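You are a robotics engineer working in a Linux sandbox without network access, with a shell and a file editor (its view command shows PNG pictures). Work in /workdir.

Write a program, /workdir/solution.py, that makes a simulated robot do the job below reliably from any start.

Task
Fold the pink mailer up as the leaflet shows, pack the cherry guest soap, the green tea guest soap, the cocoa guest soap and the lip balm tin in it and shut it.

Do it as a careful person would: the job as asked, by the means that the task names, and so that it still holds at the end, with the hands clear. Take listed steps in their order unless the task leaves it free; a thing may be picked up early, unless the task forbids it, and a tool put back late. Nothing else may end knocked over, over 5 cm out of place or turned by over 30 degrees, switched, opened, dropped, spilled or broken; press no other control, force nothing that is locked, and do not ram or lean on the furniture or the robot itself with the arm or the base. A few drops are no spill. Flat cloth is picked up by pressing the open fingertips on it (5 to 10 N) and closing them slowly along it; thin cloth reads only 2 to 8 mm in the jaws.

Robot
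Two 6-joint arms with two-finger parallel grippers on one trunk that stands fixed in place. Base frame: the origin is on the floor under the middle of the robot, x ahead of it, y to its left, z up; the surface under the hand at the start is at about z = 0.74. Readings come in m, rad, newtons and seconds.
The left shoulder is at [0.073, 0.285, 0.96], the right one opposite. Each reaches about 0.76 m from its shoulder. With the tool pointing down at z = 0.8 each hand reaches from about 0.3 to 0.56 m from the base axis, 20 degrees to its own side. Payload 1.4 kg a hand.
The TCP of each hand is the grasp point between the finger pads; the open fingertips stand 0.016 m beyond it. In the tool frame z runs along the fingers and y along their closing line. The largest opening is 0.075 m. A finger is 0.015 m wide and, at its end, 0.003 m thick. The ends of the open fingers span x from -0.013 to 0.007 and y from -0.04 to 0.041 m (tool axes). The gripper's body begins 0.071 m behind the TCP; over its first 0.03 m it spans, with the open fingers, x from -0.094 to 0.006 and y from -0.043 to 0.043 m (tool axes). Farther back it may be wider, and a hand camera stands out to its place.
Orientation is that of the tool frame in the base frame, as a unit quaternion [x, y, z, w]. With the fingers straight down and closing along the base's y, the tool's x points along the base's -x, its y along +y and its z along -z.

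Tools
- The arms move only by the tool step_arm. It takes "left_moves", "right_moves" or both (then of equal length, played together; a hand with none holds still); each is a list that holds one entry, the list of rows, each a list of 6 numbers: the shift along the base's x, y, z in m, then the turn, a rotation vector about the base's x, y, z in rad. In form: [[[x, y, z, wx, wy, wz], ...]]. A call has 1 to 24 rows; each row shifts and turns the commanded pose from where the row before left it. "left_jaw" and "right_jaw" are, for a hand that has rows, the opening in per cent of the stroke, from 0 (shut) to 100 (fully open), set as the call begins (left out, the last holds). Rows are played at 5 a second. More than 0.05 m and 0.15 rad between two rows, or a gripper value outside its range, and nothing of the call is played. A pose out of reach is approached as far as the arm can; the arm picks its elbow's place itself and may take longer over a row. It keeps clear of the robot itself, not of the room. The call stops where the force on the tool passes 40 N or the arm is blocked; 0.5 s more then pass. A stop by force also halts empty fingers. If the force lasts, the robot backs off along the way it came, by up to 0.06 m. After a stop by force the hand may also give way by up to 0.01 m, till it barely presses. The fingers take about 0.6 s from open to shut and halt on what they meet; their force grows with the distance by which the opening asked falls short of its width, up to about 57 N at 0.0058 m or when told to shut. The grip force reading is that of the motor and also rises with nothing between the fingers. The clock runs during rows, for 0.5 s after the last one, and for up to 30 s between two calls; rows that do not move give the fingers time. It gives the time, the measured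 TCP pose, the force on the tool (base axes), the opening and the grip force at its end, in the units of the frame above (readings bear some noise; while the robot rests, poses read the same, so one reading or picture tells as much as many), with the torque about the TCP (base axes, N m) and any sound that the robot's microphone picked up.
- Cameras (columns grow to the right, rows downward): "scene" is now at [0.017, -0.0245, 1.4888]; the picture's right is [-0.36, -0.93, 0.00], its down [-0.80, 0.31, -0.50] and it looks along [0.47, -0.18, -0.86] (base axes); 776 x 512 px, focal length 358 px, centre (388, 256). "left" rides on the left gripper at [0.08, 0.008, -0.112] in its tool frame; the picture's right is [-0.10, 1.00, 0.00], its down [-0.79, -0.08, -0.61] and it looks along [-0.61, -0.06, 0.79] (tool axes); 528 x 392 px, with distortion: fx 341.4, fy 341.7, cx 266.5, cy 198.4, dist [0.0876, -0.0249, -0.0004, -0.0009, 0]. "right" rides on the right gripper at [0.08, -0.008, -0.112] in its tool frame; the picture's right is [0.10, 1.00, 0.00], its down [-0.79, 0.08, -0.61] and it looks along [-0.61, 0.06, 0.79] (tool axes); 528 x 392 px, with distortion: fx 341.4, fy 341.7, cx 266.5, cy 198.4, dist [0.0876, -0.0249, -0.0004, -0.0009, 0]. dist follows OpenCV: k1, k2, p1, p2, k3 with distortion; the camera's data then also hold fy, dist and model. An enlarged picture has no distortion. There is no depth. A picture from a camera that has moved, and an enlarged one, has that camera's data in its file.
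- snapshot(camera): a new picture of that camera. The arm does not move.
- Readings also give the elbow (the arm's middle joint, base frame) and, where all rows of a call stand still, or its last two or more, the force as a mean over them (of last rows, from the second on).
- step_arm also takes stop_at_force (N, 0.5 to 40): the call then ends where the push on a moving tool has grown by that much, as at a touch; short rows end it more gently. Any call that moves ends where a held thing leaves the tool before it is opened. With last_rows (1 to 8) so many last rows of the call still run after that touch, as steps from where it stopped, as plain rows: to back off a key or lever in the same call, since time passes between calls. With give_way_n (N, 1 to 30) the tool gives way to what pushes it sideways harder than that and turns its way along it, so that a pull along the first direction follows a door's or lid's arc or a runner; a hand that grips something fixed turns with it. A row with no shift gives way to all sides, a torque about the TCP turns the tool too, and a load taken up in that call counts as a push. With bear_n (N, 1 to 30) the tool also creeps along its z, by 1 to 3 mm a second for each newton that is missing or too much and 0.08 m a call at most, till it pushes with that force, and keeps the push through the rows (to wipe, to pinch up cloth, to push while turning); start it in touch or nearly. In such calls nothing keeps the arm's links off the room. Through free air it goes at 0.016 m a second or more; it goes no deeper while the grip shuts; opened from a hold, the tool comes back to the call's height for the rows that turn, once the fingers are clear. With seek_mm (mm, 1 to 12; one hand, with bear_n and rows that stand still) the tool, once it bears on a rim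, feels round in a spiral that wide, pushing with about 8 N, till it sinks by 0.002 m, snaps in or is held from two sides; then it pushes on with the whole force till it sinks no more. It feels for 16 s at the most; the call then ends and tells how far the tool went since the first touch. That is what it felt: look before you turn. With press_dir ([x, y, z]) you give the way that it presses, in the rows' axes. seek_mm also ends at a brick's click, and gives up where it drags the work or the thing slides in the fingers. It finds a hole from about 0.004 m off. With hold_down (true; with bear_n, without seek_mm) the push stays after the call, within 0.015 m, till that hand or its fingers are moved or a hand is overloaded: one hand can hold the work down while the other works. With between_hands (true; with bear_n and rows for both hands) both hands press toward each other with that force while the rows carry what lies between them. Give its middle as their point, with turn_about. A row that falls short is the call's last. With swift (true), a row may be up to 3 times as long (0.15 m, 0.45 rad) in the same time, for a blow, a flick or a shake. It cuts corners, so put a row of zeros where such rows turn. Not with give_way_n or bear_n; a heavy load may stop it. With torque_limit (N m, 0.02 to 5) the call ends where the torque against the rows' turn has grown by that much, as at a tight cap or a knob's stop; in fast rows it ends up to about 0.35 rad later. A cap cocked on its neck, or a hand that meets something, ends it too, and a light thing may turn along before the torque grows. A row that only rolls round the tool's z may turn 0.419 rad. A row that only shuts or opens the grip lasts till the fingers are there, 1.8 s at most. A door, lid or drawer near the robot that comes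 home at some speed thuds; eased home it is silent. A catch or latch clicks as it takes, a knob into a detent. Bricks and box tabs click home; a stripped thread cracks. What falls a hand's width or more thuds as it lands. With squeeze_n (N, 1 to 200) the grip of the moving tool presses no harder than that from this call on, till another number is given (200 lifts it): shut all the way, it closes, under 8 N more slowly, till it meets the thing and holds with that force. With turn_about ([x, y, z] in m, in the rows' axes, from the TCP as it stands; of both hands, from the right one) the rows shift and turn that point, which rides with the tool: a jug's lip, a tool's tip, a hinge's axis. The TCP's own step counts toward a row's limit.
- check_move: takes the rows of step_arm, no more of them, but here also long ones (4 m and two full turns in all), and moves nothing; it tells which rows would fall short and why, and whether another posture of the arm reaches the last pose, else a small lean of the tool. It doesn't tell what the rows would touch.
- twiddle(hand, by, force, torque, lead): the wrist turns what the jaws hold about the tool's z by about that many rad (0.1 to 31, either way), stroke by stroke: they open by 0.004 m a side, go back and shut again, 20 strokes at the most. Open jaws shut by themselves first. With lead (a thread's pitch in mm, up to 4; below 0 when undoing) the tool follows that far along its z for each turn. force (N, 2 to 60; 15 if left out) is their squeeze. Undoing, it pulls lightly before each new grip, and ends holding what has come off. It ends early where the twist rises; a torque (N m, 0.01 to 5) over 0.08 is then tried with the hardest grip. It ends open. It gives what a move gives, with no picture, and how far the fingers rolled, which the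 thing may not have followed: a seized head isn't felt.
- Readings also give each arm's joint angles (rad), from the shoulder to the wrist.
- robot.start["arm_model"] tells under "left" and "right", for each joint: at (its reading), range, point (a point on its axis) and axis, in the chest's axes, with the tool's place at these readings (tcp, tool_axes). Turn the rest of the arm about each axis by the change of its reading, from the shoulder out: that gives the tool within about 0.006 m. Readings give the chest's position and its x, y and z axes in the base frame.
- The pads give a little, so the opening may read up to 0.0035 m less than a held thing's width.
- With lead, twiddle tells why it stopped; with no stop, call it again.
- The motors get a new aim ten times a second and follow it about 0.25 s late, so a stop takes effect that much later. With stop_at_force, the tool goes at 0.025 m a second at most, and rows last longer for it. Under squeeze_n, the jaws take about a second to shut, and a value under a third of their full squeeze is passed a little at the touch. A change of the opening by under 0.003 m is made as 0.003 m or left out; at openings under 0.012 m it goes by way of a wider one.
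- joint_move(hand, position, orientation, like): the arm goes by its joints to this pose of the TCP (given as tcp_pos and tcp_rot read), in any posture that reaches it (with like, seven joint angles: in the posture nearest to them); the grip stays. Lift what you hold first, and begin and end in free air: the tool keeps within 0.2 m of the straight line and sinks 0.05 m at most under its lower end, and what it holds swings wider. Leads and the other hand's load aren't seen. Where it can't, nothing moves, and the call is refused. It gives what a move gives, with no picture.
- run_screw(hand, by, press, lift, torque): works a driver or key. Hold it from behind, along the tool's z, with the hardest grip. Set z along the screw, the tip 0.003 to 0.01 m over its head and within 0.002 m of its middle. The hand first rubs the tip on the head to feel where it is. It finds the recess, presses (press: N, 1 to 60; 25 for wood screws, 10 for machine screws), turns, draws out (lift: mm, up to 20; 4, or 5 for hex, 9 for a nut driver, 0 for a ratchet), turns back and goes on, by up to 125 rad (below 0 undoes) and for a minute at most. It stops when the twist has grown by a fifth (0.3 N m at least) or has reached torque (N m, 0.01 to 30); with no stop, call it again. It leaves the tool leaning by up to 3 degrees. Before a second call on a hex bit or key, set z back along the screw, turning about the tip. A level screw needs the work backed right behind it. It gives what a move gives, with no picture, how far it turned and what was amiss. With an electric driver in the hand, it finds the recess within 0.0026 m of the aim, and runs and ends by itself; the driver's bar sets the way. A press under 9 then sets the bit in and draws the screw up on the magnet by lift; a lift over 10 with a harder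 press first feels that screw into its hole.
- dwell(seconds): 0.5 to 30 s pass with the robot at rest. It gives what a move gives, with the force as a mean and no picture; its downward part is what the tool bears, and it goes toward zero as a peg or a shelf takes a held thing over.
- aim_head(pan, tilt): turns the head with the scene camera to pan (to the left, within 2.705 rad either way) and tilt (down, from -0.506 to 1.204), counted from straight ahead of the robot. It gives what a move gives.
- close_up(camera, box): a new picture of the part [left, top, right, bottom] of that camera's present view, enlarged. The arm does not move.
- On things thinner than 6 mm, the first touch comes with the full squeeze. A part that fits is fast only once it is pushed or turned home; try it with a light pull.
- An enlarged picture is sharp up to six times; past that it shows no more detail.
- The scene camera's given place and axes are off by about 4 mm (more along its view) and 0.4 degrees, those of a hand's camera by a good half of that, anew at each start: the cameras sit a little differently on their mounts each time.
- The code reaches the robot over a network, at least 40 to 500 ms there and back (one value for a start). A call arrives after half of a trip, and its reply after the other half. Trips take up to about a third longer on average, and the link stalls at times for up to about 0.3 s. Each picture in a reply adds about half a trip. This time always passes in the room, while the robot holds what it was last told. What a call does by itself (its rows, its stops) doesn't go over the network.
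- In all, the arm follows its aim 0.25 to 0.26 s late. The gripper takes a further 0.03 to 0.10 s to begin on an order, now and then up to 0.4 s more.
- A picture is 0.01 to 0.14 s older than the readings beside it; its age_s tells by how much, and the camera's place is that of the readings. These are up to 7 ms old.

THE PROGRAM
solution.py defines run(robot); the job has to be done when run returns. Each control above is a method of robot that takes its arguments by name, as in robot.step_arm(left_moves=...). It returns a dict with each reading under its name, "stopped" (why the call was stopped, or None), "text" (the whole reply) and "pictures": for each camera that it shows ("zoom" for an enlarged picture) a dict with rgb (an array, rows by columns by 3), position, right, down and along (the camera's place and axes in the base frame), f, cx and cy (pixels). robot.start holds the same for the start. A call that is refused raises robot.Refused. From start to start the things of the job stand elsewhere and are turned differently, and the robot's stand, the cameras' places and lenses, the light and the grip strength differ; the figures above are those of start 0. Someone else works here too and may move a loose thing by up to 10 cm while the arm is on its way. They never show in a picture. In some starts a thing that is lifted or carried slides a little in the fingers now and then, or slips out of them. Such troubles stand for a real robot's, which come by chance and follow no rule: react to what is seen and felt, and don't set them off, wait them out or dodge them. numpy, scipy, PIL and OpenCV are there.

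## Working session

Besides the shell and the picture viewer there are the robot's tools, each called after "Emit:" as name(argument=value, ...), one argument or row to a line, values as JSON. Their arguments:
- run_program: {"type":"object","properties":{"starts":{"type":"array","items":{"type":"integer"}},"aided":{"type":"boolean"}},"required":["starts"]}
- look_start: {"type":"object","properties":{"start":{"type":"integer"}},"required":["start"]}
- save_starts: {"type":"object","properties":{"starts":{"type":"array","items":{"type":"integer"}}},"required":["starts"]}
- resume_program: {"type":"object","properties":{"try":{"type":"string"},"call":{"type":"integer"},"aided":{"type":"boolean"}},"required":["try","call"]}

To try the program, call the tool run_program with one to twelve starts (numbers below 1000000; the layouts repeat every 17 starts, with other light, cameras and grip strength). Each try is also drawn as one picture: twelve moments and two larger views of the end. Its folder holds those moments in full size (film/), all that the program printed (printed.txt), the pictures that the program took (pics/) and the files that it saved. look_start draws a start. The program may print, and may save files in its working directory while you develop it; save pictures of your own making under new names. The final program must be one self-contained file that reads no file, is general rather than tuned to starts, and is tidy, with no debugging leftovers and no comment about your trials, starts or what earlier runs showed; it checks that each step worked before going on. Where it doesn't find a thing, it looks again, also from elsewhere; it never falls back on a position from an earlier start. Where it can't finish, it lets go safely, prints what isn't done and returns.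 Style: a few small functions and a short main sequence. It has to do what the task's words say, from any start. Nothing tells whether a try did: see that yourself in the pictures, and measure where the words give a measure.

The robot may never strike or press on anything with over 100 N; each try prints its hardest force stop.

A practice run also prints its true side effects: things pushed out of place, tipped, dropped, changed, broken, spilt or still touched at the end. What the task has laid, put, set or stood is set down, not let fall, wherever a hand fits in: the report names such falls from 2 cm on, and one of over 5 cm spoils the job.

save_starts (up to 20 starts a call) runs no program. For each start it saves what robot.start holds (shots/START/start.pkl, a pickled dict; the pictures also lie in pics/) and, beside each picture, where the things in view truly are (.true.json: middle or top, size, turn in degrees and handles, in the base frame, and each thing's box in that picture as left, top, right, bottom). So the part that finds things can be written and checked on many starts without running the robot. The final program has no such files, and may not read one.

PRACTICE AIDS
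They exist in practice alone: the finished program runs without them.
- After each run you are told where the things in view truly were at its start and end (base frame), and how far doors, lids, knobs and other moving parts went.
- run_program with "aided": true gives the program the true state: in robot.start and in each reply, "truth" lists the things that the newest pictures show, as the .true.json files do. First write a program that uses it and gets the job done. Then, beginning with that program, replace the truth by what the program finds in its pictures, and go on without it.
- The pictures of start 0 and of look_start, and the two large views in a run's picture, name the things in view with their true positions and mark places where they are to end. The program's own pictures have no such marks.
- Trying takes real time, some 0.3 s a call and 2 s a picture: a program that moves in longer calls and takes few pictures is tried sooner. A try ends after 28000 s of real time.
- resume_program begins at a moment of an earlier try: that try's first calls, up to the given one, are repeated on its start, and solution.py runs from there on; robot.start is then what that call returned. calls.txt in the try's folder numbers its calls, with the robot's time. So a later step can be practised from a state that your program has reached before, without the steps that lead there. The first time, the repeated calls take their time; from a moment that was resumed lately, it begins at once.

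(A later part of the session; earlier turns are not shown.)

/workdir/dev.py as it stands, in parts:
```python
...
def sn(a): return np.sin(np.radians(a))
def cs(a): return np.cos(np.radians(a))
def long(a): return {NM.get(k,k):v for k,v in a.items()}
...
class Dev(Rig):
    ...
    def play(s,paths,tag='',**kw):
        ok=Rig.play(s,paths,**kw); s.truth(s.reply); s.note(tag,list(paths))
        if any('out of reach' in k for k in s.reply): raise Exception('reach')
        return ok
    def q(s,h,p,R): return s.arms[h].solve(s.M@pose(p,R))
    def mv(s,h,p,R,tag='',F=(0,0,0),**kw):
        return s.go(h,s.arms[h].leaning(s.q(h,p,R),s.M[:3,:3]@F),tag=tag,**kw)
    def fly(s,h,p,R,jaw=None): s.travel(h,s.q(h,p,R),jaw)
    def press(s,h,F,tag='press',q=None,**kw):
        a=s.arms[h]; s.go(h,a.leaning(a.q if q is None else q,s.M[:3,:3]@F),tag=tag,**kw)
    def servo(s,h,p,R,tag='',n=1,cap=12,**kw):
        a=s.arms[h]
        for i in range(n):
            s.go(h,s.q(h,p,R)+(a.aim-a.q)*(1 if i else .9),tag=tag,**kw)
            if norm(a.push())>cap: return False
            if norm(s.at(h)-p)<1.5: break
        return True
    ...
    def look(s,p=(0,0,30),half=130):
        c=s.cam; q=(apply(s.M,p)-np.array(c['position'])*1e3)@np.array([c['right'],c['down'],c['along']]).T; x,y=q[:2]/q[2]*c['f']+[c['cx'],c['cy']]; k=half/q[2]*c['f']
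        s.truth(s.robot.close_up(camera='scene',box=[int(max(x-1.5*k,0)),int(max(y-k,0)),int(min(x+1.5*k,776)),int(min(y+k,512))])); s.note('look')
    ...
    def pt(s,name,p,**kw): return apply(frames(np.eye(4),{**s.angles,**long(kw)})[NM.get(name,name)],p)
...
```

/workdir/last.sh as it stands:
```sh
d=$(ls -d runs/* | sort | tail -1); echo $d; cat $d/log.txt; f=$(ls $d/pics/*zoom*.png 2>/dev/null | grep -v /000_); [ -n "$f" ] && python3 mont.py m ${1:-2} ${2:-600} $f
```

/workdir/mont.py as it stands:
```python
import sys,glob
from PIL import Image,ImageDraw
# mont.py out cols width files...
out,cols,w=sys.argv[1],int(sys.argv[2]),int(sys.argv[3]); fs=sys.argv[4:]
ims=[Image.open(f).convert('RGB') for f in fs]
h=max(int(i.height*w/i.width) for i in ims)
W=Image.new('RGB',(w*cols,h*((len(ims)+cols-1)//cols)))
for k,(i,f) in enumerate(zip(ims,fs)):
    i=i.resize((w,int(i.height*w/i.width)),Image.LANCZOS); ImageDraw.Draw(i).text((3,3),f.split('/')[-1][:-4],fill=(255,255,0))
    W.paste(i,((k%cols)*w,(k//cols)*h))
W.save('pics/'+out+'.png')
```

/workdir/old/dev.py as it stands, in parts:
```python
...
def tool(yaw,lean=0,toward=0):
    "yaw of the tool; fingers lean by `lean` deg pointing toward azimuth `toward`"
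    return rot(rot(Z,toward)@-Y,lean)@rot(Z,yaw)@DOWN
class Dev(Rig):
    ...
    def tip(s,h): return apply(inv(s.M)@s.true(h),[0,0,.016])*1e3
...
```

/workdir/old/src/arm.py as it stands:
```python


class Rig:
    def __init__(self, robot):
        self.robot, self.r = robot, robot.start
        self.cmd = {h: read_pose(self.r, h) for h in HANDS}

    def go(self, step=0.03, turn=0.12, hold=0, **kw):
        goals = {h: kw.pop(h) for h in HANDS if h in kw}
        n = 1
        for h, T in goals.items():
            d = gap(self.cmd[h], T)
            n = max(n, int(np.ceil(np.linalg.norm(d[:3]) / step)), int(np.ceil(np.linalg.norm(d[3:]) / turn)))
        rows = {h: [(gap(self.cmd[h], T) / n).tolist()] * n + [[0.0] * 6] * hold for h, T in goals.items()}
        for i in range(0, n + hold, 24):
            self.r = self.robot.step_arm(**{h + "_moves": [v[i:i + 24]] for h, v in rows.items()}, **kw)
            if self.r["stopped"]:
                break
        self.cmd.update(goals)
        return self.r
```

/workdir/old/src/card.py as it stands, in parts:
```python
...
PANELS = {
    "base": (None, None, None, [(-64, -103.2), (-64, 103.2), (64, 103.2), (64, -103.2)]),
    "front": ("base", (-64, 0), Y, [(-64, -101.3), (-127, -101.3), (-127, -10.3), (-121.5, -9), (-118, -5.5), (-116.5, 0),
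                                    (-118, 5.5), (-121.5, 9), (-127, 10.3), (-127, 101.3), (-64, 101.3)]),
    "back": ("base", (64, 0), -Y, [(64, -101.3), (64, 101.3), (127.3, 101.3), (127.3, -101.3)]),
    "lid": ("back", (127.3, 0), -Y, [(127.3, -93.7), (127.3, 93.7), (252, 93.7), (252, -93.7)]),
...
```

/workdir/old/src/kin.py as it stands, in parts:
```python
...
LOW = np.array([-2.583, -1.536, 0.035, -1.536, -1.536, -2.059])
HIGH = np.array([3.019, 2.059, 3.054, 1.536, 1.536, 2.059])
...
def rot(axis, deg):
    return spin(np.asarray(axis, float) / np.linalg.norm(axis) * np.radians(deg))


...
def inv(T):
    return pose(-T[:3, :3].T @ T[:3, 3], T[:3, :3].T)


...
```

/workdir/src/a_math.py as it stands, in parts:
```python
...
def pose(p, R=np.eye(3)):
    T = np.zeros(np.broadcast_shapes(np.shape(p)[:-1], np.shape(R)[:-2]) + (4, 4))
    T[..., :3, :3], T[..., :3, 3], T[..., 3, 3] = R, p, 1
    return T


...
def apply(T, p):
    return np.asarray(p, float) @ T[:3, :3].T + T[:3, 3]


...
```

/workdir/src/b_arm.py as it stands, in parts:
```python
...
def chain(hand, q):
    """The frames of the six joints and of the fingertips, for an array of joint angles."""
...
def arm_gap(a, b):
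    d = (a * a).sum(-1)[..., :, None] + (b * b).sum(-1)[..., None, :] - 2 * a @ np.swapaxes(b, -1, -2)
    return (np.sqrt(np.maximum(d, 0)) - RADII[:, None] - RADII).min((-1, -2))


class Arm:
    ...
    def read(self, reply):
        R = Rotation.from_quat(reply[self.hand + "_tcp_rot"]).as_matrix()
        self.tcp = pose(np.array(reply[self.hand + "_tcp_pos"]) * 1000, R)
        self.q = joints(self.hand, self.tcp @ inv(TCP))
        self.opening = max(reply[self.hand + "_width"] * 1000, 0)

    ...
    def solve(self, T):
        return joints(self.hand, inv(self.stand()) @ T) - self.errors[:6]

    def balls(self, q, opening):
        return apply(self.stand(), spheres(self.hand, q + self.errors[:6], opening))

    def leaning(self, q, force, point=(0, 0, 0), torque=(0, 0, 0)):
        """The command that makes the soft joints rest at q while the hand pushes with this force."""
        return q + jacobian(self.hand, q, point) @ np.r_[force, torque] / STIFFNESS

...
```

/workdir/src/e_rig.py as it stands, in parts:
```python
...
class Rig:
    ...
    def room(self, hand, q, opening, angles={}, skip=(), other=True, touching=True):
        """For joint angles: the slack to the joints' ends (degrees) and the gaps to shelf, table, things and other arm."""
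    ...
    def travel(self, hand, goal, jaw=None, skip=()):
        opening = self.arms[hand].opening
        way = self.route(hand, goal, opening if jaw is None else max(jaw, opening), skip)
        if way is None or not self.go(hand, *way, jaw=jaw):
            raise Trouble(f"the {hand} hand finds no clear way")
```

Emit:
resume_program(
  try="runs/030_start14",
  call=9,
  aided=true,
)

```text
start 14: the program ran to its end; ended at 31 s after 8 calls; force stops 0; side effects: mailer front is still touched; picture: runs/031_start14/film.png
truly, at the start (base frame, m): pink mailer middle [0.412, -0.109, 0.741], turned -109.0 degrees; cherry guest soap middle [0.509, 0.232, 0.757], turned 64.0 degrees; pink mailer inside top [0.416, -0.11, 0.743], turned -109.0 degrees; green tea guest soap middle [0.419, 0.276, 0.757], turned 64.0 degrees; cocoa guest soap middle [0.371, -0.4, 0.757], turned -90.0 degrees; lip balm tin middle [0.471, -0.4, 0.757], turned -90.0 degrees; pink mailer right outer wall middle [0.367, -0.236, 0.741], turned to 0.0 degrees (shut 90.0, open 0.0); pink mailer right wall top middle [0.356, -0.269, 0.741], turned to 0.0 degrees (shut 90.0, open 0.0); pink mailer right inner wall middle [0.344, -0.302, 0.741], turned to 0.0 degrees (shut 90.0, open 0.0); pink mailer right back ear middle [0.458, -0.261, 0.741], turned to 0.0 degrees (shut 90.0, open 0.0); pink mailer right front ear middle [0.28, -0.199, 0.741], turned to -0.0 degrees (shut 90.0, open 0.0); sample board middle [0.421, -0.4, 0.744], turned -90.0 degrees; pink mailer back wall middle [0.502, -0.14, 0.741], turned to -0.0 degrees (shut 90.0, open 0.0); pink mailer front wall middle [0.322, -0.077, 0.741], turned to 0.0 degrees (shut 90.0, open 0.0); pink mailer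 right lid wing middle [0.554, -0.281, 0.741], turned to 0.0 degrees (shut 90.0, open 0.0); pink mailer left front ear middle [0.365, 0.044, 0.741], turned to -0.0 degrees (shut 90.0, open 0.0)
truly, at the end (base frame, m): pink mailer middle [0.407, -0.106, 0.742], turned -110.0 degrees; cherry guest soap middle [0.509, 0.232, 0.757], turned 64.0 degrees; pink mailer inside top [0.411, -0.108, 0.743], turned -110.0 degrees; green tea guest soap middle [0.419, 0.276, 0.757], turned 64.0 degrees; cocoa guest soap middle [0.371, -0.4, 0.757], turned -90.0 degrees; lip balm tin middle [0.471, -0.4, 0.757], turned -90.0 degrees; pink mailer front wall middle [0.317, -0.074, 0.741], turned to 0.0 degrees (shut 90.0, open 0.0); pink mailer right front ear middle [0.275, -0.195, 0.742], turned to 0.0 degrees (shut 90.0, open 0.0); pink mailer right outer wall middle [0.362, -0.233, 0.742], turned to 0.0 degrees (shut 90.0, open 0.0); pink mailer right wall top middle [0.35, -0.266, 0.742], turned to -0.0 degrees (shut 90.0, open 0.0); pink mailer left front ear middle [0.362, 0.047, 0.742], turned to 0.0 degrees (shut 90.0, open 0.0); pink mailer back wall middle [0.497, -0.138, 0.742], turned to -0.0 degrees (shut 90.0, open 0.0); pink mailer right inner wall middle [0.338, -0.298, 0.742], turned to -0.0 degrees (shut 90.0, open 0.0); pink mailer left outer wall middle [0.453, 0.021, 0.742], turned to 0.0 degrees (shut 90.0, open 0.0); pink mailer right back ear middle [0.452, -0.259, 0.742], turned to 0.0 degrees (shut 90.0, open 0.0); pink mailer left wall top middle [0.465, 0.054, 0.742], turned to 0.0 degrees (shut 90.0, open 0.0)
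truly, parts that move: pink mailer right outer wall turns from 90 (shut) to 0 (open) degrees: 0 at the start, 0 to 0 on the way, 0 at the end; pink mailer right wall top turns from 90 (shut) to 0 (open) degrees: 0 at the start, 0 to 0 on the way, -0 at the end; pink mailer right inner wall turns from 90 (shut) to 0 (open) degrees: 0 at the start, 0 to 0 on the way, -0 at the end; pink mailer right back ear turns from 90 (shut) to 0 (open) degrees: 0 at the start, 0 to 0 on the way, 0 at the end; pink mailer right front ear turns from 90 (shut) to 0 (open) degrees: -0 at the start, -0 to -0 on the way, 0 at the end; pink mailer back wall turns from 90 (shut) to 0 (open) degrees: -0 at the start, -0 to -0 on the way, -0 at the end; pink mailer front wall turns from 90 (shut) to 0 (open) degrees: 0 at the start, 0 to 0.6 on the way, 0 at the end; pink mailer right lid wing turns from 90 (shut) to 0 (open) degrees: 0 at the start, 0 to 0 on the way, 0 at the end
```

```bash
cd /workdir && sh last.sh 1 900
```

```text
runs/031_start14
10 tilt4 r[-97.  -40.    1.7] P[-1.9  0.2 -9.7] w42.4/0 F=0 M([0.412, -0.108, 0.742], -109.0, 0)
11 tilt10 r[-93.1 -38.5   2.9] P[-2.2  0.5 -8.2] w30.3/0  M([0.411, -0.108, 0.742], -109.0, 0)
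12 tilt16 r[-82.5 -39.1   1.2] P[-2.6  0.4 -7.3]  M([0.407, -0.106, 0.742], -110.0, 0)
13 tilt22 r[-83.4 -38.8   1.9] P[-2.7  1.  -5.8] 
14 tilt28 r[-82.5 -38.9   2.2] P[-2.2  1.  -5.6] 
15 tilt34 r[-81.6 -39.    2.4] P[-1.4  1.1 -5.2] 
16 tilt40 r[-81.3 -38.4   3. ] P[-0.3  1.  -4.5] 
17 look  
```

```bash
cd /workdir && python3 - <<'E'
s=open('dev.py').read()
s+='''
def pinch(s,h,E,d,R0,tilt,N,S,Rp,L=63,M=250,steps=(10,20,30,38),inset=8):
    "E: point on the edge (2d), d: outward unit direction"
    d=np.array([*d,0.]); ax=np.cross(d,Z); arm=s.arms[h]; side=np.sign(R0[:,1]@d); W=s.M[:3,:3]; name=None
    A=np.array([*E,3.])-d*(L+inset)
    def at(a,w,dz=0): Rt=rot(ax,a); return A+Rt@d*w/2+[0,0,dz],Rt@R0
    s.fly(h,*at(-2.5,75,25),jaw=75); s.servo(h,*at(-2.5,75,9),n=3)
    s.go(h,arm.leaning(s.q(h,*at(-2.5,75)),[0,0,-6],[0,-side*18,0]))
    w=L+inset
    s.go(h,arm.leaning(s.q(h,*at(-2.5,w)),[0,0,-N],[0,-side*24,0]),arm.leaning(s.q(h,*at(-2.5,w)),[0,0,-N]-W@d*Rp,[0,-side*30,0]),rest=1)
    s.go(h,jaw=0,rest=5,squeeze_n=S,tag=f'N{N} S{S} R{Rp}')
    for a in steps:
        s.go(h,arm.leaning(s.q(h,*at(a,w)),[0,0,-N]-W@d*Rp,[0,-side*w/2,0],W@ax*M*min(1,a/25)),tag=f'tilt{a:.0f}',turn=.06)
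        if arm.opening<40: break
    s.go(h,s.q(h,*at(a,w,3)),jaw=75,rest=1); p,R=at(a,w,10); s.mv(h,p-R[:,2]*20,R,'off')
Dev.pinch=pinch
'''
open('dev.py','w').write(s)
E
cat > solution.py <<'E'
exec(open('/workdir/dev.py').read())
def run(robot):
    g=Dev(robot,14)
    for N in (10,14,18,23):
        g.pinch('right',(-127,-40),(-1,0),tool(90),38,N,.52*N+.5,.36*N)
        if g.angles.get('front',0)>3: break
E
```

```text
(no output)
```

Emit:
run_program(
  starts=[14],
  aided=true,
)

```text
start 14: the program crashed; ended at 68 s after 37 calls; force stops 2, the hardest at 40 N; side effects: mailer is still touched; picture: runs/032_start14/film.png
truly, at the start (base frame, m): pink mailer middle [0.412, -0.109, 0.741], turned -109.0 degrees; cherry guest soap middle [0.509, 0.232, 0.757], turned 64.0 degrees; pink mailer inside top [0.416, -0.11, 0.743], turned -109.0 degrees; green tea guest soap middle [0.419, 0.276, 0.757], turned 64.0 degrees; cocoa guest soap middle [0.371, -0.4, 0.757], turned -90.0 degrees; lip balm tin middle [0.471, -0.4, 0.757], turned -90.0 degrees; pink mailer right outer wall middle [0.367, -0.236, 0.741], turned to 0.0 degrees (shut 90.0, open 0.0); pink mailer right wall top middle [0.356, -0.269, 0.741], turned to 0.0 degrees (shut 90.0, open 0.0); pink mailer right inner wall middle [0.344, -0.302, 0.741], turned to 0.0 degrees (shut 90.0, open 0.0); pink mailer right back ear middle [0.458, -0.261, 0.741], turned to 0.0 degrees (shut 90.0, open 0.0); pink mailer right front ear middle [0.28, -0.199, 0.741], turned to -0.0 degrees (shut 90.0, open 0.0); sample board middle [0.421, -0.4, 0.744], turned -90.0 degrees; pink mailer back wall middle [0.502, -0.14, 0.741], turned to -0.0 degrees (shut 90.0, open 0.0);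 pink mailer front wall middle [0.322, -0.077, 0.741], turned to 0.0 degrees (shut 90.0, open 0.0); pink mailer right lid wing middle [0.554, -0.281, 0.741], turned to 0.0 degrees (shut 90.0, open 0.0); pink mailer left front ear middle [0.365, 0.044, 0.741], turned to -0.0 degrees (shut 90.0, open 0.0)
truly, at the end (base frame, m): pink mailer middle [0.557, -0.129, 0.742], turned -109.0 degrees; cherry guest soap middle [0.509, 0.232, 0.757], turned 64.0 degrees; pink mailer inside top [0.561, -0.131, 0.743], turned -109.0 degrees; green tea guest soap middle [0.419, 0.276, 0.757], turned 64.0 degrees; cocoa guest soap middle [0.372, -0.402, 0.757], turned -92.0 degrees; lip balm tin middle [0.472, -0.405, 0.757], turned -92.0 degrees; pink mailer front wall middle [0.467, -0.098, 0.742], turned to 0.7 degrees (shut 90.0, open 0.0); pink mailer right front ear middle [0.426, -0.22, 0.742], turned to 0.1 degrees (shut 90.0, open 0.0); pink mailer right outer wall middle [0.513, -0.257, 0.742], turned to 0.0 degrees (shut 90.0, open 0.0); pink mailer right wall top middle [0.501, -0.29, 0.742], turned to -0.0 degrees (shut 90.0, open 0.0); pink mailer left front ear middle [0.511, 0.023, 0.742], turned to 0.2 degrees (shut 90.0, open 0.0); pink mailer right inner wall middle [0.49, -0.322, 0.742], turned to 0.0 degrees (shut 90.0, open 0.0); pink mailer back wall middle [0.647, -0.161, 0.742], turned to -0.0 degrees (shut 90.0, open 0.0); pink mailer left outer wall middle [0.602, -0.002, 0.742], turned to 0.1 degrees (shut 90.0, open 0.0); pink mailer right back ear middle [0.604, -0.282, 0.742], turned to 0.0 degrees (shut 90.0, open 0.0); pink mailer left wall top middle [0.613, 0.031, 0.742], turned to 0.0 degrees (shut 90.0, open 0.0)
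truly, parts that move: pink mailer right outer wall turns from 90 (shut) to 0 (open) degrees: 0 at the start, 0 to 0.1 on the way, 0 at the end; pink mailer right wall top turns from 90 (shut) to 0 (open) degrees: 0 at the start, -0.1 to 0 on the way, -0 at the end; pink mailer right inner wall turns from 90 (shut) to 0 (open) degrees: 0 at the start, 0 to 0 on the way, 0 at the end; pink mailer right back ear turns from 90 (shut) to 0 (open) degrees: 0 at the start, 0 to 0 on the way, 0 at the end; pink mailer right front ear turns from 90 (shut) to 0 (open) degrees: -0 at the start, -0 to 0.1 on the way, 0.1 at the end; pink mailer back wall turns from 90 (shut) to 0 (open) degrees: -0 at the start, -0 to -0 on the way, -0 at the end; pink mailer front wall turns from 90 (shut) to 0 (open) degrees: 0 at the start, 0 to 5.1 on the way, 0.7 at the end; pink mailer right lid wing turns from 90 (shut) to 0 (open) degrees: 0 at the start, 0 to 0 on the way, 0 at the end
Traceback (most recent call last):
  File "solution.py", line 5, in run
    g.pinch('right',(-127,-40),(-1,0),tool(90),38,N,.52*N+.5,.36*N)
    ~~~~~~~^^^^^^^^^^^^^^^^^^^^^^^^^^^^^^^^^^^^^^^^^^^^^^^^^^^^^^^^
  File "<string>", line 126, in pinch
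  File "/workdir/src/e_rig.py", line 73, in go
    return self.play({hand: path or [self.arms[hand].aim]}, **options)
           ~~~~~~~~~^^^^^^^^^^^^^^^^^^^^^^^^^^^^^^^^^^^^^^^^^^^^^^^^^^
  File "<string>", line 50, in play
Exception: reach
```

```bash
cd /workdir && sh last.sh 1 900 | grep -E "N[0-9]|tilt|off|STOP"
```

```text
5 N10 S5.7 R3.5999999999999996 r[-110.2  -39.8    0. ] P[ 2.1 -0.2 -9.5] w28.2/5  M([0.433, -0.114, 0.742], -110.0, 0)
6 tilt10 r[-100.7  -38.6    2. ] P[ 1.6  0.3 -4.1] w13.0/0  M([0.447, -0.118, 0.742], -110.0, 0)
8 off r[-91.9 -42.1  31.2] P[0.9 0.1 2.3] w74.8/0 
15 N14 S7.78 R5.04 r[-98.7 -43.1  -1. ] P[  2.8   0.2 -13.8] w51.0/7  M([0.461, -0.12, 0.742], -109.0, 0)
16 tilt10 r[-93.6 -43.    2.9] P[ 2.3  0.7 -8. ] w35.4/0  M([0.47, -0.12, 0.742], -109.0, 0)
18 off r[-95.1 -44.7  31.7] P[1.4 0.5 4.4] w75.0/0 
22  r[-96.7 -41.3  -0.1] P[0. 0. 0.] w75.0/0  STOP stopped in row 1 (right hand): the force on the tool passed its limit at 40 N (the readings are from after the stop); the commanded pose is now the measured one
24 N18 S9.86 R6.4799999999999995 r[-93.7 -41.4  -1.4] P[  3.9   0.2 -16.2] w61.3/6  M([0.478, -0.121, 0.742], -109.0, 0)
25 tilt10 r[-95.7 -39.    1.8] P[  1.2   0.9 -13.3] w58.2/8 F=5.1 M([0.507, -0.124, 0.742], -108.0, 0)
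26 tilt20 r[-77.7 -38.1   4. ] P[  2.3   0.7 -14.2] w29.8/0 F=0 M([0.515, -0.125, 0.742], -108.0, 0)
28 off r[-80.5 -38.3  46.3] P[-0.8 -0.4 -3.1] w75.0/0 
32  r[-96.7 -40.2   0.3] P[0. 0. 0.] w75.0/0  STOP stopped in row 1 (right hand): the force on the tool passed its limit at 40 N (the readings are from after the stop); the commanded pose is now the measured one
34 N23 S12.46 R8.28 r[-91.1 -41.5  -1.7] P[  5.1   0.2 -21.5] w65.5/7 
35 tilt10 r[-89.4 -40.1   1.4] P[  3.1   0.7 -19.7] w54.8/0 F=0.7 M([0.548, -0.127, 0.742], -109.0, 0)
36 tilt20 r[-59.8 -37.4  -0.5] P[  2.5   0.9 -20.5]  M([0.552, -0.128, 0.742], -109.0, 0)
```

```bash
cd /workdir
python3 - <<'E'
s=open('dev.py').read()
s+='''
HOLDS=np.array([tool(y,l,t) for l in range(0,51,10) for t in range(0,360 if l else 1,20) for y in range(0,360,30)])
def holder(s,h,spots,keys,N=15,skip=(),opening=0):
    "keys: (q of the other arm, its opening, angles)"
    a=s.arms[h]; b=s.arms[OTHER[h]]
    P=np.array([(*p[:2],3.) for p in spots]); cost=np.repeat([p[2] if len(p)>2 else 0 for p in spots],len(HOLDS))
    T=pose(P[:,None],HOLDS[None]).reshape(-1,4,4); q=a.solve(s.M@T)
    fr=chain(h,q); lag=N*np.maximum(*[abs(np.cross(ax,fr[6][:,:3,3]-fr[k][:,:3,3])[:,2]) for k,ax in ((3,fr[3][:,:3,1]),(4,fr[4][:,:3,0]))])/1e4
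    ok=(np.minimum(q-LOW,HIGH-q).min(1)>.12)&(lag<.22); T,q,lag,cost=T[ok],q[ok],lag[ok],cost[ok]
    m=np.full((len(q),5),999.); B=a.balls(q,opening)
    for qo,op,ang in keys:
        m=np.minimum(m,s.room(h,q,opening,long(ang),skip,False)); m[:,4]=np.minimum(m[:,4],arm_gap(B,b.balls(qo,op)))
    v=np.minimum(m/[15,25,12,10,35],1).min(1)*10+np.minimum(m/[30,50,30,30,60],1).sum(1)*.3-lag*5-cost
    i=v.argmax(); R=T[i,:3,:3]
    print('   holder',h,T[i,:2,3],f'lean {np.degrees(np.arccos(-R[2,2])):.0f} toward {np.degrees(np.arctan2(R[1,2],R[0,2])):.0f} lag {lag[i]:.2f}',m[i],file=s.log,flush=True)
    return T[i,:2,3],R
def hold(s,h,p,R,N=15,jaw=0,up=25):
    a=s.arms[h]; s.fly(h,(*p,up),R,jaw); s.go(h,s.q(h,(*p,9),R)+(a.aim-a.q)*.5)
    s.go(h,a.leaning(s.q(h,(*p,2),R),[0,0,-4]),step=4,turn=.02); s.press(h,[0,0,-N],step=8,turn=.06); return a.q
Dev.holder=holder; Dev.hold=hold
'''
open('dev.py','w').write(s)
E
cat > solution.py <<'E'
exec(open('/workdir/dev.py').read())
def run(robot):
    g=Dev(robot,14); h='right'; o='left'; arm=g.arms[h]; W=g.M[:3,:3]
    E=np.array([-127,-25,1.]); d=-X; ax=np.cross(d,Z)
    R0=tool(90); side=np.sign(R0[:,1]@d); hand=np.sign(np.cross(R0[:,0],Z)@d)
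    def ori(psi,gam,lam): return rot(ax,-lam)@rot(np.cross(R0[:,0],Z),gam)@rot(np.cross(R0[:,0],-d),psi)@R0
    w=40; S=np.array([6,side*w/2,0]); L=np.array([-6,side*w/2,0])
    def q(p,R,pt): return g.q(h,p-R@pt,R)
    keys=[(q(E,ori(10,0,3),S),w,{}),(q(E,ori(0,27,15),S),w,{}),(q(g.pt('F',E,F=110),ori(0,10,15),S),w,{'F':110})]
    print([g.room(h,k[0],w,other=False,skip=PANELS) for k in keys],ori(10,0,3),ori(0,27,15),file=g.log)
    P,H=g.holder(o,[(u,v,abs(v-E[1])/40) for u in (10,30,50,80,100) for v in (-25,0,25)],keys,N=18)
    hq=g.hold(o,P,H,N=18)
    R=ori(10,0,5)
    g.travel(h,q(E+d*8+[0,0,25],R,S),jaw=w)
    g.servo(h,E+d*7+[0,0,8]-R@S,R,n=2)
    g.go(h,arm.leaning(q(E+d*6-Z,R,S),[0,0,-3],S),step=4,turn=.02)
    def step(p,R,F,tag,pt=S,**kw):
        F=W@np.array(F,float); g.play({h:[arm.leaning(q(p,R,pt),F,pt)],o:[g.arms[o].leaning(hq,[*(-.4*F[:2]),-18])]},tag=tag,**{'step':6,'turn':.06,**kw})
        print('      S',g.at(h)+(inv(g.M)@arm.tip())[:3,:3]@S,file=g.log)
    step(E-Z,R,[5,0,-2],'butt',rest=1)
    step(E+4*Z,R,[5,0,1],'lift')
    step(E+6*Z,R,[5,0,1],'lift')
    step(E+6*Z,ori(10,27,5),[5,0,1],'roll')
    step(E+6*Z,ori(0,27,18),[5,0,1],'lean')
    g.look((-127,-25,10),50)
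    for a in (12,25,40,60,85,112):
        T=4*min(1,a/25); H_=T/sn(min(a+22,90))
        step(g.pt('F',E,F=a)+[0,0,-6 if a<50 else -12],ori(0,27,18),[H_*cs(22),0,H_*sn(22)] if a<70 else [T*sn(a),0,T*cs(a)],f'a{a}',L,step=12)
    g.look((-64,-25,30),90)
E
```

```text
(no output)
```

Emit:
run_program(
  starts=[14],
  aided=true,
)

```text
start 14: the program crashed; ended at 41 s after 13 calls; force stops 0; side effects: mailer back is still touched; picture: runs/033_start14/film.png
truly, at the start (base frame, m): pink mailer middle [0.412, -0.109, 0.741], turned -109.0 degrees; cherry guest soap middle [0.509, 0.232, 0.757], turned 64.0 degrees; pink mailer inside top [0.416, -0.11, 0.743], turned -109.0 degrees; green tea guest soap middle [0.419, 0.276, 0.757], turned 64.0 degrees; cocoa guest soap middle [0.371, -0.4, 0.757], turned -90.0 degrees; lip balm tin middle [0.471, -0.4, 0.757], turned -90.0 degrees; pink mailer right outer wall middle [0.367, -0.236, 0.741], turned to 0.0 degrees (shut 90.0, open 0.0); pink mailer right wall top middle [0.356, -0.269, 0.741], turned to 0.0 degrees (shut 90.0, open 0.0); pink mailer right inner wall middle [0.344, -0.302, 0.741], turned to 0.0 degrees (shut 90.0, open 0.0); pink mailer right back ear middle [0.458, -0.261, 0.741], turned to 0.0 degrees (shut 90.0, open 0.0); pink mailer right front ear middle [0.28, -0.199, 0.741], turned to -0.0 degrees (shut 90.0, open 0.0); sample board middle [0.421, -0.4, 0.744], turned -90.0 degrees; pink mailer back wall middle [0.502, -0.14, 0.741], turned to -0.0 degrees (shut 90.0, open 0.0); pink mailer front wall middle [0.322, -0.077, 0.741], turned to 0.0 degrees (shut 90.0, open 0.0); pink mailer right lid wing middle [0.554, -0.281, 0.741], turned to 0.0 degrees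 (shut 90.0, open 0.0); pink mailer left front ear middle [0.365, 0.044, 0.741], turned to -0.0 degrees (shut 90.0, open 0.0)
truly, at the end (base frame, m): pink mailer middle [0.417, -0.111, 0.742], turned -108.0 degrees; cherry guest soap middle [0.509, 0.232, 0.757], turned 64.0 degrees; pink mailer inside top [0.421, -0.113, 0.743], turned -108.0 degrees; green tea guest soap middle [0.419, 0.276, 0.757], turned 64.0 degrees; cocoa guest soap middle [0.371, -0.4, 0.757], turned -90.0 degrees; lip balm tin middle [0.471, -0.4, 0.757], turned -90.0 degrees; pink mailer front wall middle [0.326, -0.082, 0.742], turned to -0.0 degrees (shut 90.0, open 0.0); pink mailer back wall middle [0.508, -0.141, 0.741], turned to -0.0 degrees (shut 90.0, open 0.0); pink mailer left back ear middle [0.547, -0.019, 0.742], turned to 0.0 degrees (shut 90.0, open 0.0); pink mailer lid middle [0.597, -0.171, 0.742], turned to 0.0 degrees (shut 90.0, open 0.0); pink mailer right front ear middle [0.287, -0.204, 0.742], turned to 0.0 degrees (shut 90.0, open 0.0); pink mailer left lid wing middle [0.634, -0.062, 0.742], turned to 0.0 degrees (shut 90.0, open 0.0); pink mailer left outer wall middle [0.459, 0.017, 0.742], turned to 0.0 degrees (shut 90.0, open 0.0); pink mailer left front ear middle [0.368, 0.04, 0.742], turned to 0.0 degrees (shut 90.0, open 0.0); pink mailer right outer wall middle [0.374, -0.24, 0.742], turned to 0.0 degrees (shut 90.0, open 0.0); pink mailer left wall top middle [0.47, 0.05, 0.742], turned to -0.0 degrees (shut 90.0, open 0.0)
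truly, parts that move: pink mailer right outer wall turns from 90 (shut) to 0 (open) degrees: 0 at the start, 0 to 0 on the way, 0 at the end; pink mailer right wall top turns from 90 (shut) to 0 (open) degrees: 0 at the start, 0 to 0 on the way, 0 at the end; pink mailer right inner wall turns from 90 (shut) to 0 (open) degrees: 0 at the start, 0 to 0 on the way, 0 at the end; pink mailer right back ear turns from 90 (shut) to 0 (open) degrees: 0 at the start, 0 to 0 on the way, 0 at the end; pink mailer right front ear turns from 90 (shut) to 0 (open) degrees: -0 at the start, -0 to -0 on the way, 0 at the end; pink mailer back wall turns from 90 (shut) to 0 (open) degrees: -0 at the start, -0 to -0 on the way, -0 at the end; pink mailer front wall turns from 90 (shut) to 0 (open) degrees: 0 at the start, 0 to 0 on the way, -0 at the end; pink mailer right lid wing turns from 90 (shut) to 0 (open) degrees: 0 at the start, 0 to 0 on the way, 0 at the end
Traceback (most recent call last):
  File "solution.py", line 24, in run
    step(E+6*Z,ori(0,27,18),[5,0,1],'lean')
    ~~~~^^^^^^^^^^^^^^^^^^^^^^^^^^^^^^^^^^^
  File "solution.py", line 18, in step
    F=W@np.array(F,float); g.play({h:[arm.leaning(q(p,R,pt),F,pt)],o:[g.arms[o].leaning(hq,[*(-.4*F[:2]),-18])]},tag=tag,**{'step':6,'turn':.06,**kw})
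                           ~~~~~~^^^^^^^^^^^^^^^^^^^^^^^^^^^^^^^^^^^^^^^^^^^^^^^^^^^^^^^^^^^^^^^^^^^^^^^^^^^^^^^^^^^^^^^^^^^^^^^^^^^^^^^^^^^^^^^^^^^^^
  File "<string>", line 50, in play
Exception: reach
```

```bash
cd /workdir && sh last.sh 2 700
```

```text
runs/033_start14
[array([ 53.9,  71.5,  33.5, 202.1,  99. ]), array([ 21.8,  56.2,  11.9, 275.2,  99. ]), array([ 35.2, 133.3,  85.1, 249.5,  99. ])] [[ 0.2 -1.   0.1]
 [-1.  -0.2  0. ]
 [ 0.  -0.1 -1. ]] [[-0.1 -1.   0.2]
 [-0.9  0.  -0.5]
 [ 0.4 -0.3 -0.9]]
   holder left [100.  25.] lean 50 toward -60 lag 0.20 [ 29.4 191.7  18.7  14.1   0.2]
1  l[97.7 23.2 25.9] P[-0.5  0.9  1.8]  M([0.412, -0.109, 0.741], -109.0, 0)
2  l[99.1 24.9 10. ] P[-0.   0.4  1.3] 
3  l[98.1 26.   2.4] P[ 0.4 -0.3 -3.5]  M([0.412, -0.109, 0.742], -109.0, 0)
4 press l[97.1 23.9  4.4] P[0. 0. 0.]  STOP stopped in row 16 (left hand): the arm was blocked; the commanded pose is now the measured one
5  r[-115.   -14.5   32.4] P[ 0.1 -0.  -3.3] w40.0/0  M([0.412, -0.109, 0.741], -109.0, 0)
6  r[-114.   -14.1   12.4] P[ 0.2 -0.1 -4.1] w40.0/0 
7  r[-114.4  -14.8    9.8] P[-0.  -0.2 -2.9] w40.0/0  M([0.412, -0.109, 0.742], -109.0, 0)
8  r[-115.1  -15.4    0.3] P[ 0.4  0.  -2.7] w40.0/0  M([0.412, -0.109, 0.741], -109.0, 0)
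9 butt r[-107.2  -16.5    1.2] P[0. 0. 0.] w40.0/0 l[95.3 23.5  4.6] P[0. 0. 0.]  M([0.415, -0.11, 0.742], -109.0, 0) STOP stopped in row 24 (left hand): the arm was blocked; the commanded pose is now the measured one
      S [-125.7  -26.    -0.8]
10 lift r[-84.2  -5.7  10.3] P[0. 0. 0.] w40.0/0 l[94.3 21.5  4.8] P[0. 0. 0.]  M([0.417, -0.111, 0.742], -108.0, 0) STOP stopped in row 24 (left hand): the arm was blocked; the commanded pose is now the measured one
      S [-102.6  -14.9    6.6]
11 lift r[-81.2  -5.7  13.9] P[0. 0. 0.] w40.0/0 l[92.4 21.3  4.4] P[0. 0. 0.]  STOP stopped in row 24 (left hand): the arm was blocked; the commanded pose is now the measured one
      S [-99.5 -15.   10.1]
12 roll r[-81.7  -9.6   7.3] P[0. 0. 0.] w40.0/0 l[93.2 21.4  5.4] P[0. 0. 0.]  STOP stopped in row 7 (left hand): the arm was blocked (hand on something outside); the commanded pose is now the measured one
      S [-100.3  -18.8    6. ]
13 lean r[-84.1 -15.6  22.4] P[0. 0. 0.] w40.0/0 l[91.5 21.6  2.6] P[0. 0. 0.]  [left hand out of reach, approached as far as the arm can: row 7 (row 7: the arm would meet the other arm; short by 0.005 m and 0.017 rad)]
```

```bash
cd /workdir
sed -i 's/(lag<.22)/(lag<.14)/' dev.py
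cat > solution.py <<'E'
exec(open('/workdir/dev.py').read())
def run(robot):
    g=Dev(robot,14); h='left'; o='right'; arm=g.arms[h]
    E=np.array([0,234.5,1.]); d=Y; ax=np.cross(d,Z)
    R0=tool(0); side=np.sign(R0[:,1]@d)
    def ori(psi,gam,lam): return rot(ax,-lam)@rot(np.cross(R0[:,0],Z),gam)@rot(np.cross(R0[:,0],-d),psi)@R0
    w=40; S=np.array([6,side*w/2,0]); L=np.array([-6,side*w/2,0])
    def q(p,R,pt): return g.q(h,p-R@pt,R)
    keys=[(q(E,ori(10,0,3),S),w,{}),(q(E,ori(0,25,30),S),w,{}),(q(E,ori(0,-25,30),S),w,{})]
    print([g.room(h,k[0],w,other=False,skip=PANELS) for k in keys],file=g.log)
    g.travel(h,q(E+d*8+[0,0,40],ori(0,0,6),S),jaw=w)
    P,H=g.holder(o,[(u,v,abs(u)/40) for u in (-20,0) for v in (-70,-40,0)],keys,N=15)
    hq=g.hold(o,P,H,N=15)
    def step(p,R,F,tag,pt=S,**kw):
        F=g.M[:3,:3]@np.array(F,float); g.play({h:[arm.leaning(q(p,R,pt),F,pt)]},tag=tag,**{'step':6,'turn':.08,**kw})
        T=inv(g.M)@arm.tip(); print('      S',apply(T,S),'L',apply(T,L),file=g.log)
    for psi,gam,pt in ((0,0,(S+L)/2),(10,25,S),(-6,-25,L)):
        R=ori(psi,0,6)
        g.servo(h,E+d*8+[0,0,10]-R@pt,R,n=2)
        g.go(h,arm.leaning(q(E+d*6-Z,R,pt),[0,0,-3],pt),step=4,turn=.02)
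        step(E-Z,R,[0,-4,-2],'butt',pt,rest=1)
        step(E+8*Z,R,[0,-4,.5],'lift',pt)
        step(E+8*Z,ori(psi,gam,6),[0,-4,.5],'roll',pt)
        step(E+8*Z,ori(0,gam,32),[0,-3,.5],'lean',pt)
        g.look((0,230,10),45)
        step(E+2*Z-d*10,ori(0,gam,32),[0,-3,0],'under',S if gam<0 else L)
        g.look((0,230,10),45)
        step(E+20*Z+d*15,R,[0,0,0],'out',pt,step=20,turn=.12)
E
```

```text
(no output)
```

Emit:
run_program(
  starts=[14],
  aided=true,
)

```text
start 14: the program crashed; ended at 37 s after 23 calls; force stops 0; side effects: mailer is still touched; picture: runs/034_start14/film.png
truly, at the start (base frame, m): pink mailer middle [0.412, -0.109, 0.741], turned -109.0 degrees; cherry guest soap middle [0.509, 0.232, 0.757], turned 64.0 degrees; pink mailer inside top [0.416, -0.11, 0.743], turned -109.0 degrees; green tea guest soap middle [0.419, 0.276, 0.757], turned 64.0 degrees; cocoa guest soap middle [0.371, -0.4, 0.757], turned -90.0 degrees; lip balm tin middle [0.471, -0.4, 0.757], turned -90.0 degrees; pink mailer right outer wall middle [0.367, -0.236, 0.741], turned to 0.0 degrees (shut 90.0, open 0.0); pink mailer right wall top middle [0.356, -0.269, 0.741], turned to 0.0 degrees (shut 90.0, open 0.0); pink mailer right inner wall middle [0.344, -0.302, 0.741], turned to 0.0 degrees (shut 90.0, open 0.0); pink mailer right back ear middle [0.458, -0.261, 0.741], turned to 0.0 degrees (shut 90.0, open 0.0); pink mailer right front ear middle [0.28, -0.199, 0.741], turned to -0.0 degrees (shut 90.0, open 0.0); sample board middle [0.421, -0.4, 0.744], turned -90.0 degrees; pink mailer back wall middle [0.502, -0.14, 0.741], turned to -0.0 degrees (shut 90.0, open 0.0); pink mailer front wall middle [0.322, -0.077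, 0.741], turned to 0.0 degrees (shut 90.0, open 0.0); pink mailer right lid wing middle [0.554, -0.281, 0.741], turned to 0.0 degrees (shut 90.0, open 0.0); pink mailer left front ear middle [0.365, 0.044, 0.741], turned to -0.0 degrees (shut 90.0, open 0.0)
truly, at the end (base frame, m): pink mailer middle [0.412, -0.109, 0.741], turned -109.0 degrees; cherry guest soap middle [0.509, 0.232, 0.757], turned 64.0 degrees; pink mailer inside top [0.416, -0.11, 0.743], turned -109.0 degrees; green tea guest soap middle [0.419, 0.276, 0.757], turned 64.0 degrees; cocoa guest soap middle [0.371, -0.4, 0.757], turned -90.0 degrees; lip balm tin middle [0.471, -0.4, 0.757], turned -90.0 degrees; pink mailer front wall middle [0.322, -0.077, 0.742], turned to 0.0 degrees (shut 90.0, open 0.0); pink mailer back wall middle [0.502, -0.141, 0.741], turned to 0.0 degrees (shut 90.0, open 0.0); pink mailer right outer wall middle [0.367, -0.236, 0.742], turned to 0.0 degrees (shut 90.0, open 0.0); pink mailer left outer wall middle [0.456, 0.019, 0.742], turned to 0.2 degrees (shut 90.0, open 0.0); pink mailer right front ear middle [0.28, -0.199, 0.742], turned to 0.0 degrees (shut 90.0, open 0.0); pink mailer left inner wall middle [0.479, 0.084, 0.742], turned to 0.1 degrees (shut 90.0, open 0.0); pink mailer right back ear middle [0.458, -0.261, 0.742], turned to 0.0 degrees (shut 90.0, open 0.0); pink mailer left wall top middle [0.468, 0.051, 0.742], turned to -0.1 degrees (shut 90.0, open 0.0); pink mailer left front ear middle [0.365, 0.044, 0.742], turned to 0.0 degrees (shut 90.0, open 0.0); pink mailer right wall top middle [0.356, -0.269, 0.742], turned to -0.0 degrees (shut 90.0, open 0.0)
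truly, parts that move: pink mailer right outer wall turns from 90 (shut) to 0 (open) degrees: 0 at the start, 0 to 0 on the way, 0 at the end; pink mailer right wall top turns from 90 (shut) to 0 (open) degrees: 0 at the start, 0 to 0 on the way, -0 at the end; pink mailer right inner wall turns from 90 (shut) to 0 (open) degrees: 0 at the start, 0 to 0 on the way, 0 at the end; pink mailer right back ear turns from 90 (shut) to 0 (open) degrees: 0 at the start, 0 to 0 on the way, 0 at the end; pink mailer right front ear turns from 90 (shut) to 0 (open) degrees: -0 at the start, -0 to -0 on the way, 0 at the end; pink mailer back wall turns from 90 (shut) to 0 (open) degrees: -0 at the start, -0 to -0 on the way, 0 at the end; pink mailer front wall turns from 90 (shut) to 0 (open) degrees: 0 at the start, 0 to 0 on the way, 0 at the end; pink mailer right lid wing turns from 90 (shut) to 0 (open) degrees: 0 at the start, 0 to 0 on the way, 0 at the end
Traceback (most recent call last):
  File "solution.py", line 23, in run
    step(E+8*Z,ori(psi,gam,6),[0,-4,.5],'roll',pt)
    ~~~~^^^^^^^^^^^^^^^^^^^^^^^^^^^^^^^^^^^^^^^^^^
  File "solution.py", line 15, in step
    F=g.M[:3,:3]@np.array(F,float); g.play({h:[arm.leaning(q(p,R,pt),F,pt)]},tag=tag,**{'step':6,'turn':.08,**kw})
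                                    ~~~~~~^^^^^^^^^^^^^^^^^^^^^^^^^^^^^^^^^^^^^^^^^^^^^^^^^^^^^^^^^^^^^^^^^^^^^^^^
  File "<string>", line 50, in play
Exception: reach
```

```bash
cd /workdir && sh last.sh 2 500
```

```text
runs/034_start14
[array([ 14.1, 198.9,  33.5, 401.8,  99. ]), array([-430.2,  132.7,  222.3,  509.4,   99. ]), array([ 59.3, 166.5,  26.8, 451.6,  99. ])]
1  l[  3.9 221.1  45.2] P[0.  0.2 2.5] w40.0/0  M([0.412, -0.109, 0.741], -109.0, 0)
   holder right [0. 0.] lean 10 toward 100 lag 0.01 [ 45.2 164.   35.7  32.7  99. ]
2  r[ 4.  -1.1 31.7] P[-0.1  0.6 -2.4] 
3  r[ 0.8  0.6 12.2] P[-0.   0.6 -2.8] 
4  r[-1.9 -3.7  1.9] P[ 0.1  0.3 -3.9] 
5 press r[-2.5 -4.3  1. ] P[ -0.1  -0.  -14.4] 
6  l[  1.4 221.7  16.1] P[ 0.  -0.1 -1.7] w40.0/0 
7  l[  2.3 221.7  13.6] P[-0.1 -0.2 -3. ] w40.0/0 
8  l[  0.5 220.8   0.8] P[-0.3 -0.1 -1.1] w40.0/0 
9 butt l[  0.6 211.4   1.4] P[-0.1 -3.5 -2.1] w40.4/2 
      S [ -5.4 231.3  -1.1] L [  6.6 231.3  -1.1]
10 lift l[  0.2 211.6   5.2] P[-0.2 -3.1  1.4] w40.4/2 lo=1.2
      S [ -5.8 231.4   2.8] L [  6.2 231.4   2.7]
11 roll l[  0.3 211.5   5.4] P[-0.2 -3.1  1.2] w40.4/2 
      S [ -5.7 231.4   3. ] L [  6.3 231.3   2.9]
12 lean l[ -0.2 214.6  24.4] P[ 0.4 -2.7  1. ] w40.2/1 li=2 lt=2.3 lo=3.9
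      S [ -6.3 231.6  13.9] L [  5.7 231.6  13.9]
13 look  
14 under l[  0.3 214.3  11.9] P[-0.4 -4.8 -1.9] w40.4/2 li=0.4 lt=0.3 lo=0
      S [ -5.5 231.3   1.3] L [  6.5 231.3   1.5]
15 look  
16 out l[ -4.6 231.2  14.1] P[0.3 0.3 2.3] w40.0/0 
      S [-10.7 251.1  12. ] L [  1.3 251.1  11.7]
17  l[ 14.9 223.8  29.1] P[-0.2 -0.1 -0.6] w40.0/0 
18  l[  8.3 223.8  11.3] P[-0.1 -0.1 -0.3] w40.0/0 
19  l[ 11.3 223.7   0.7] P[-0.1 -0.4 -3.1] w40.0/0 
20 butt l[ 10.8 212.8   1.8] P[-0.2 -3.5 -1.2] w40.4/2 
      S [  1.4 231.3  -0.5] L [ 13.2 233.4  -0.7]
21 lift l[ 10.5 213.    6.4] P[-0.4 -3.2  1.7] w40.4/2 lo=1.6
      S [  1.1 231.5   4.2] L [ 12.9 233.6   4. ]
23 roll l[-18.5 194.9 140.7] P[0. 0. 0.] w40.0/0 lo=0.2 [left hand out of reach, approached as far as the arm can: row 1 (row 1: joint 4 at its end (1 is at the shoulder); short by 0.006 m and 0.017 rad)]
```

```bash
cd /workdir && python3 - <<'E'
s=open('solution.py').read()
s=s.replace("Dev(robot,14)","Dev(robot,14,('034_start14',16))")
a=s.index("    keys="); b=s.index("    def step")
s=s[:a]+s[b:]
s=s.replace("((0,0,(S+L)/2),(10,25,S),(-6,-25,L))","((-7,-25,L),)").replace("E+8*Z","E+10*Z")
open('solution.py','w').write(s)
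E
```

```text
(no output)
```

Emit:
resume_program(
  try="runs/034_start14",
  call=16,
  aided=true,
)

```text
start 14: the program ran to its end; ended at 40 s after 11 calls; force stops 0; side effects: mailer is still touched; picture: runs/035_start14/film.png
truly, at the start (base frame, m): pink mailer middle [0.412, -0.109, 0.741], turned -109.0 degrees; cherry guest soap middle [0.509, 0.232, 0.757], turned 64.0 degrees; pink mailer inside top [0.416, -0.11, 0.743], turned -109.0 degrees; green tea guest soap middle [0.419, 0.276, 0.757], turned 64.0 degrees; cocoa guest soap middle [0.371, -0.4, 0.757], turned -90.0 degrees; lip balm tin middle [0.471, -0.4, 0.757], turned -90.0 degrees; pink mailer right outer wall middle [0.367, -0.236, 0.741], turned to 0.0 degrees (shut 90.0, open 0.0); pink mailer right wall top middle [0.356, -0.269, 0.741], turned to 0.0 degrees (shut 90.0, open 0.0); pink mailer right inner wall middle [0.344, -0.302, 0.741], turned to 0.0 degrees (shut 90.0, open 0.0); pink mailer right back ear middle [0.458, -0.261, 0.741], turned to 0.0 degrees (shut 90.0, open 0.0); pink mailer right front ear middle [0.28, -0.199, 0.741], turned to -0.0 degrees (shut 90.0, open 0.0); sample board middle [0.421, -0.4, 0.744], turned -90.0 degrees; pink mailer back wall middle [0.502, -0.14, 0.741], turned to -0.0 degrees (shut 90.0, open 0.0); pink mailer front wall middle [0.322, -0.077, 0.741], turned to 0.0 degrees (shut 90.0, open 0.0); pink mailer right lid wing middle [0.554, -0.281, 0.741], turned to 0.0 degrees (shut 90.0, open 0.0); pink mailer left front ear middle [0.365, 0.044, 0.741], turned to -0.0 degrees (shut 90.0, open 0.0)
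truly, at the end (base frame, m): pink mailer middle [0.412, -0.109, 0.741], turned -109.0 degrees; cherry guest soap middle [0.509, 0.232, 0.757], turned 64.0 degrees; pink mailer inside top [0.416, -0.111, 0.743], turned -109.0 degrees; green tea guest soap middle [0.419, 0.276, 0.757], turned 64.0 degrees; cocoa guest soap middle [0.371, -0.4, 0.757], turned -90.0 degrees; lip balm tin middle [0.471, -0.4, 0.757], turned -90.0 degrees; pink mailer left inner wall middle [0.48, 0.083, 0.744], turned to 1.2 degrees (shut 90.0, open 0.0); pink mailer left wall top middle [0.468, 0.051, 0.742], turned to 1.2 degrees (shut 90.0, open 0.0); pink mailer front wall middle [0.322, -0.078, 0.742], turned to 0.0 degrees (shut 90.0, open 0.0); pink mailer back wall middle [0.502, -0.141, 0.741], turned to 0.0 degrees (shut 90.0, open 0.0); pink mailer left outer wall middle [0.457, 0.018, 0.742], turned to 0.5 degrees (shut 90.0, open 0.0); pink mailer right outer wall middle [0.367, -0.237, 0.742], turned to 0.0 degrees (shut 90.0, open 0.0); pink mailer left front ear middle [0.366, 0.043, 0.742], turned to 0.0 degrees (shut 90.0, open 0.0); order board middle [0.464, 0.254, 0.744], turned 64.0 degrees; pink mailer left back ear middle [0.544, -0.019, 0.742], turned to 0.0 degrees (shut 90.0, open 0.0); pink mailer right front ear middle [0.28, -0.199, 0.742], turned to 0.0 degrees (shut 90.0, open 0.0)
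truly, parts that move: pink mailer right outer wall turns from 90 (shut) to 0 (open) degrees: 0 at the start, 0 to 0 on the way, 0 at the end; pink mailer right wall top turns from 90 (shut) to 0 (open) degrees: 0 at the start, 0 to 0 on the way, 0 at the end; pink mailer right inner wall turns from 90 (shut) to 0 (open) degrees: 0 at the start, 0 to 0 on the way, 0 at the end; pink mailer right back ear turns from 90 (shut) to 0 (open) degrees: 0 at the start, 0 to 0 on the way, 0 at the end; pink mailer right front ear turns from 90 (shut) to 0 (open) degrees: -0 at the start, -0 to -0 on the way, 0 at the end; pink mailer back wall turns from 90 (shut) to 0 (open) degrees: -0 at the start, -0 to -0 on the way, 0 at the end; pink mailer front wall turns from 90 (shut) to 0 (open) degrees: 0 at the start, 0 to 0 on the way, 0 at the end; pink mailer right lid wing turns from 90 (shut) to 0 (open) degrees: 0 at the start, 0 to 0 on the way, 0 at the end
```

```bash
cd /workdir && sh last.sh 2 600
```

```text
runs/035_start14
17  l[ -6.6 222.8  16.1] P[ 0.3  0.1 -0.3] w40.0/0  M([0.412, -0.109, 0.741], -109.0, 0)
18  l[ -8.8 223.6  12.6] P[0.3 0.1 0.3] w40.0/0 
19  l[ -8.8 223.1   0.7] P[-0.2 -0.3 -1.5] w40.0/0 
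20 butt l[ -9.  212.4   1.8] P[-0.2 -3.2 -1.3] w40.4/1 
      S [-12.5 232.8  -0.9] L [ -0.6 231.4  -0.7]
21 lift l[ -9.7 212.5   6. ] P[-0.1 -2.9  2.5] w40.4/2 lo=1.6
      S [-13.2 233.    3.5] L [ -1.3 231.5   3.6]
22 roll l[ -7.8 211.7   7.5] P[ 1.  -3.2 -1.1] w40.4/2 li=3.9 lt=3.6 lo=0.4
      S [-10.8 232.    3.5] L [  0.1 231.1   8.6]
23 lean l[ -6.3 213.3  25. ] P[ 0.3 -2.7  1.2] w40.2/1 lo=4.2
      S [-11.5 229.1  12.2] L [ -0.6 231.6  16.6]
24 look  
25 under l[ -1.6 207.5  18. ] P[ 0.8 -3.3 -1. ] w40.0/1 li=3.1 lo=5.2
      S [ -7.  223.    5.1] L [  3.9 225.7   9.3]
26 look  
27 out l[ -7.8 231.5  26.5] P[-0.1  0.2 -0.7] w40.0/0 li=1.2 lt=1.2 lo=0.5
      S [-11.5 251.9  24.2] L [  0.4 250.6  24.4]
```

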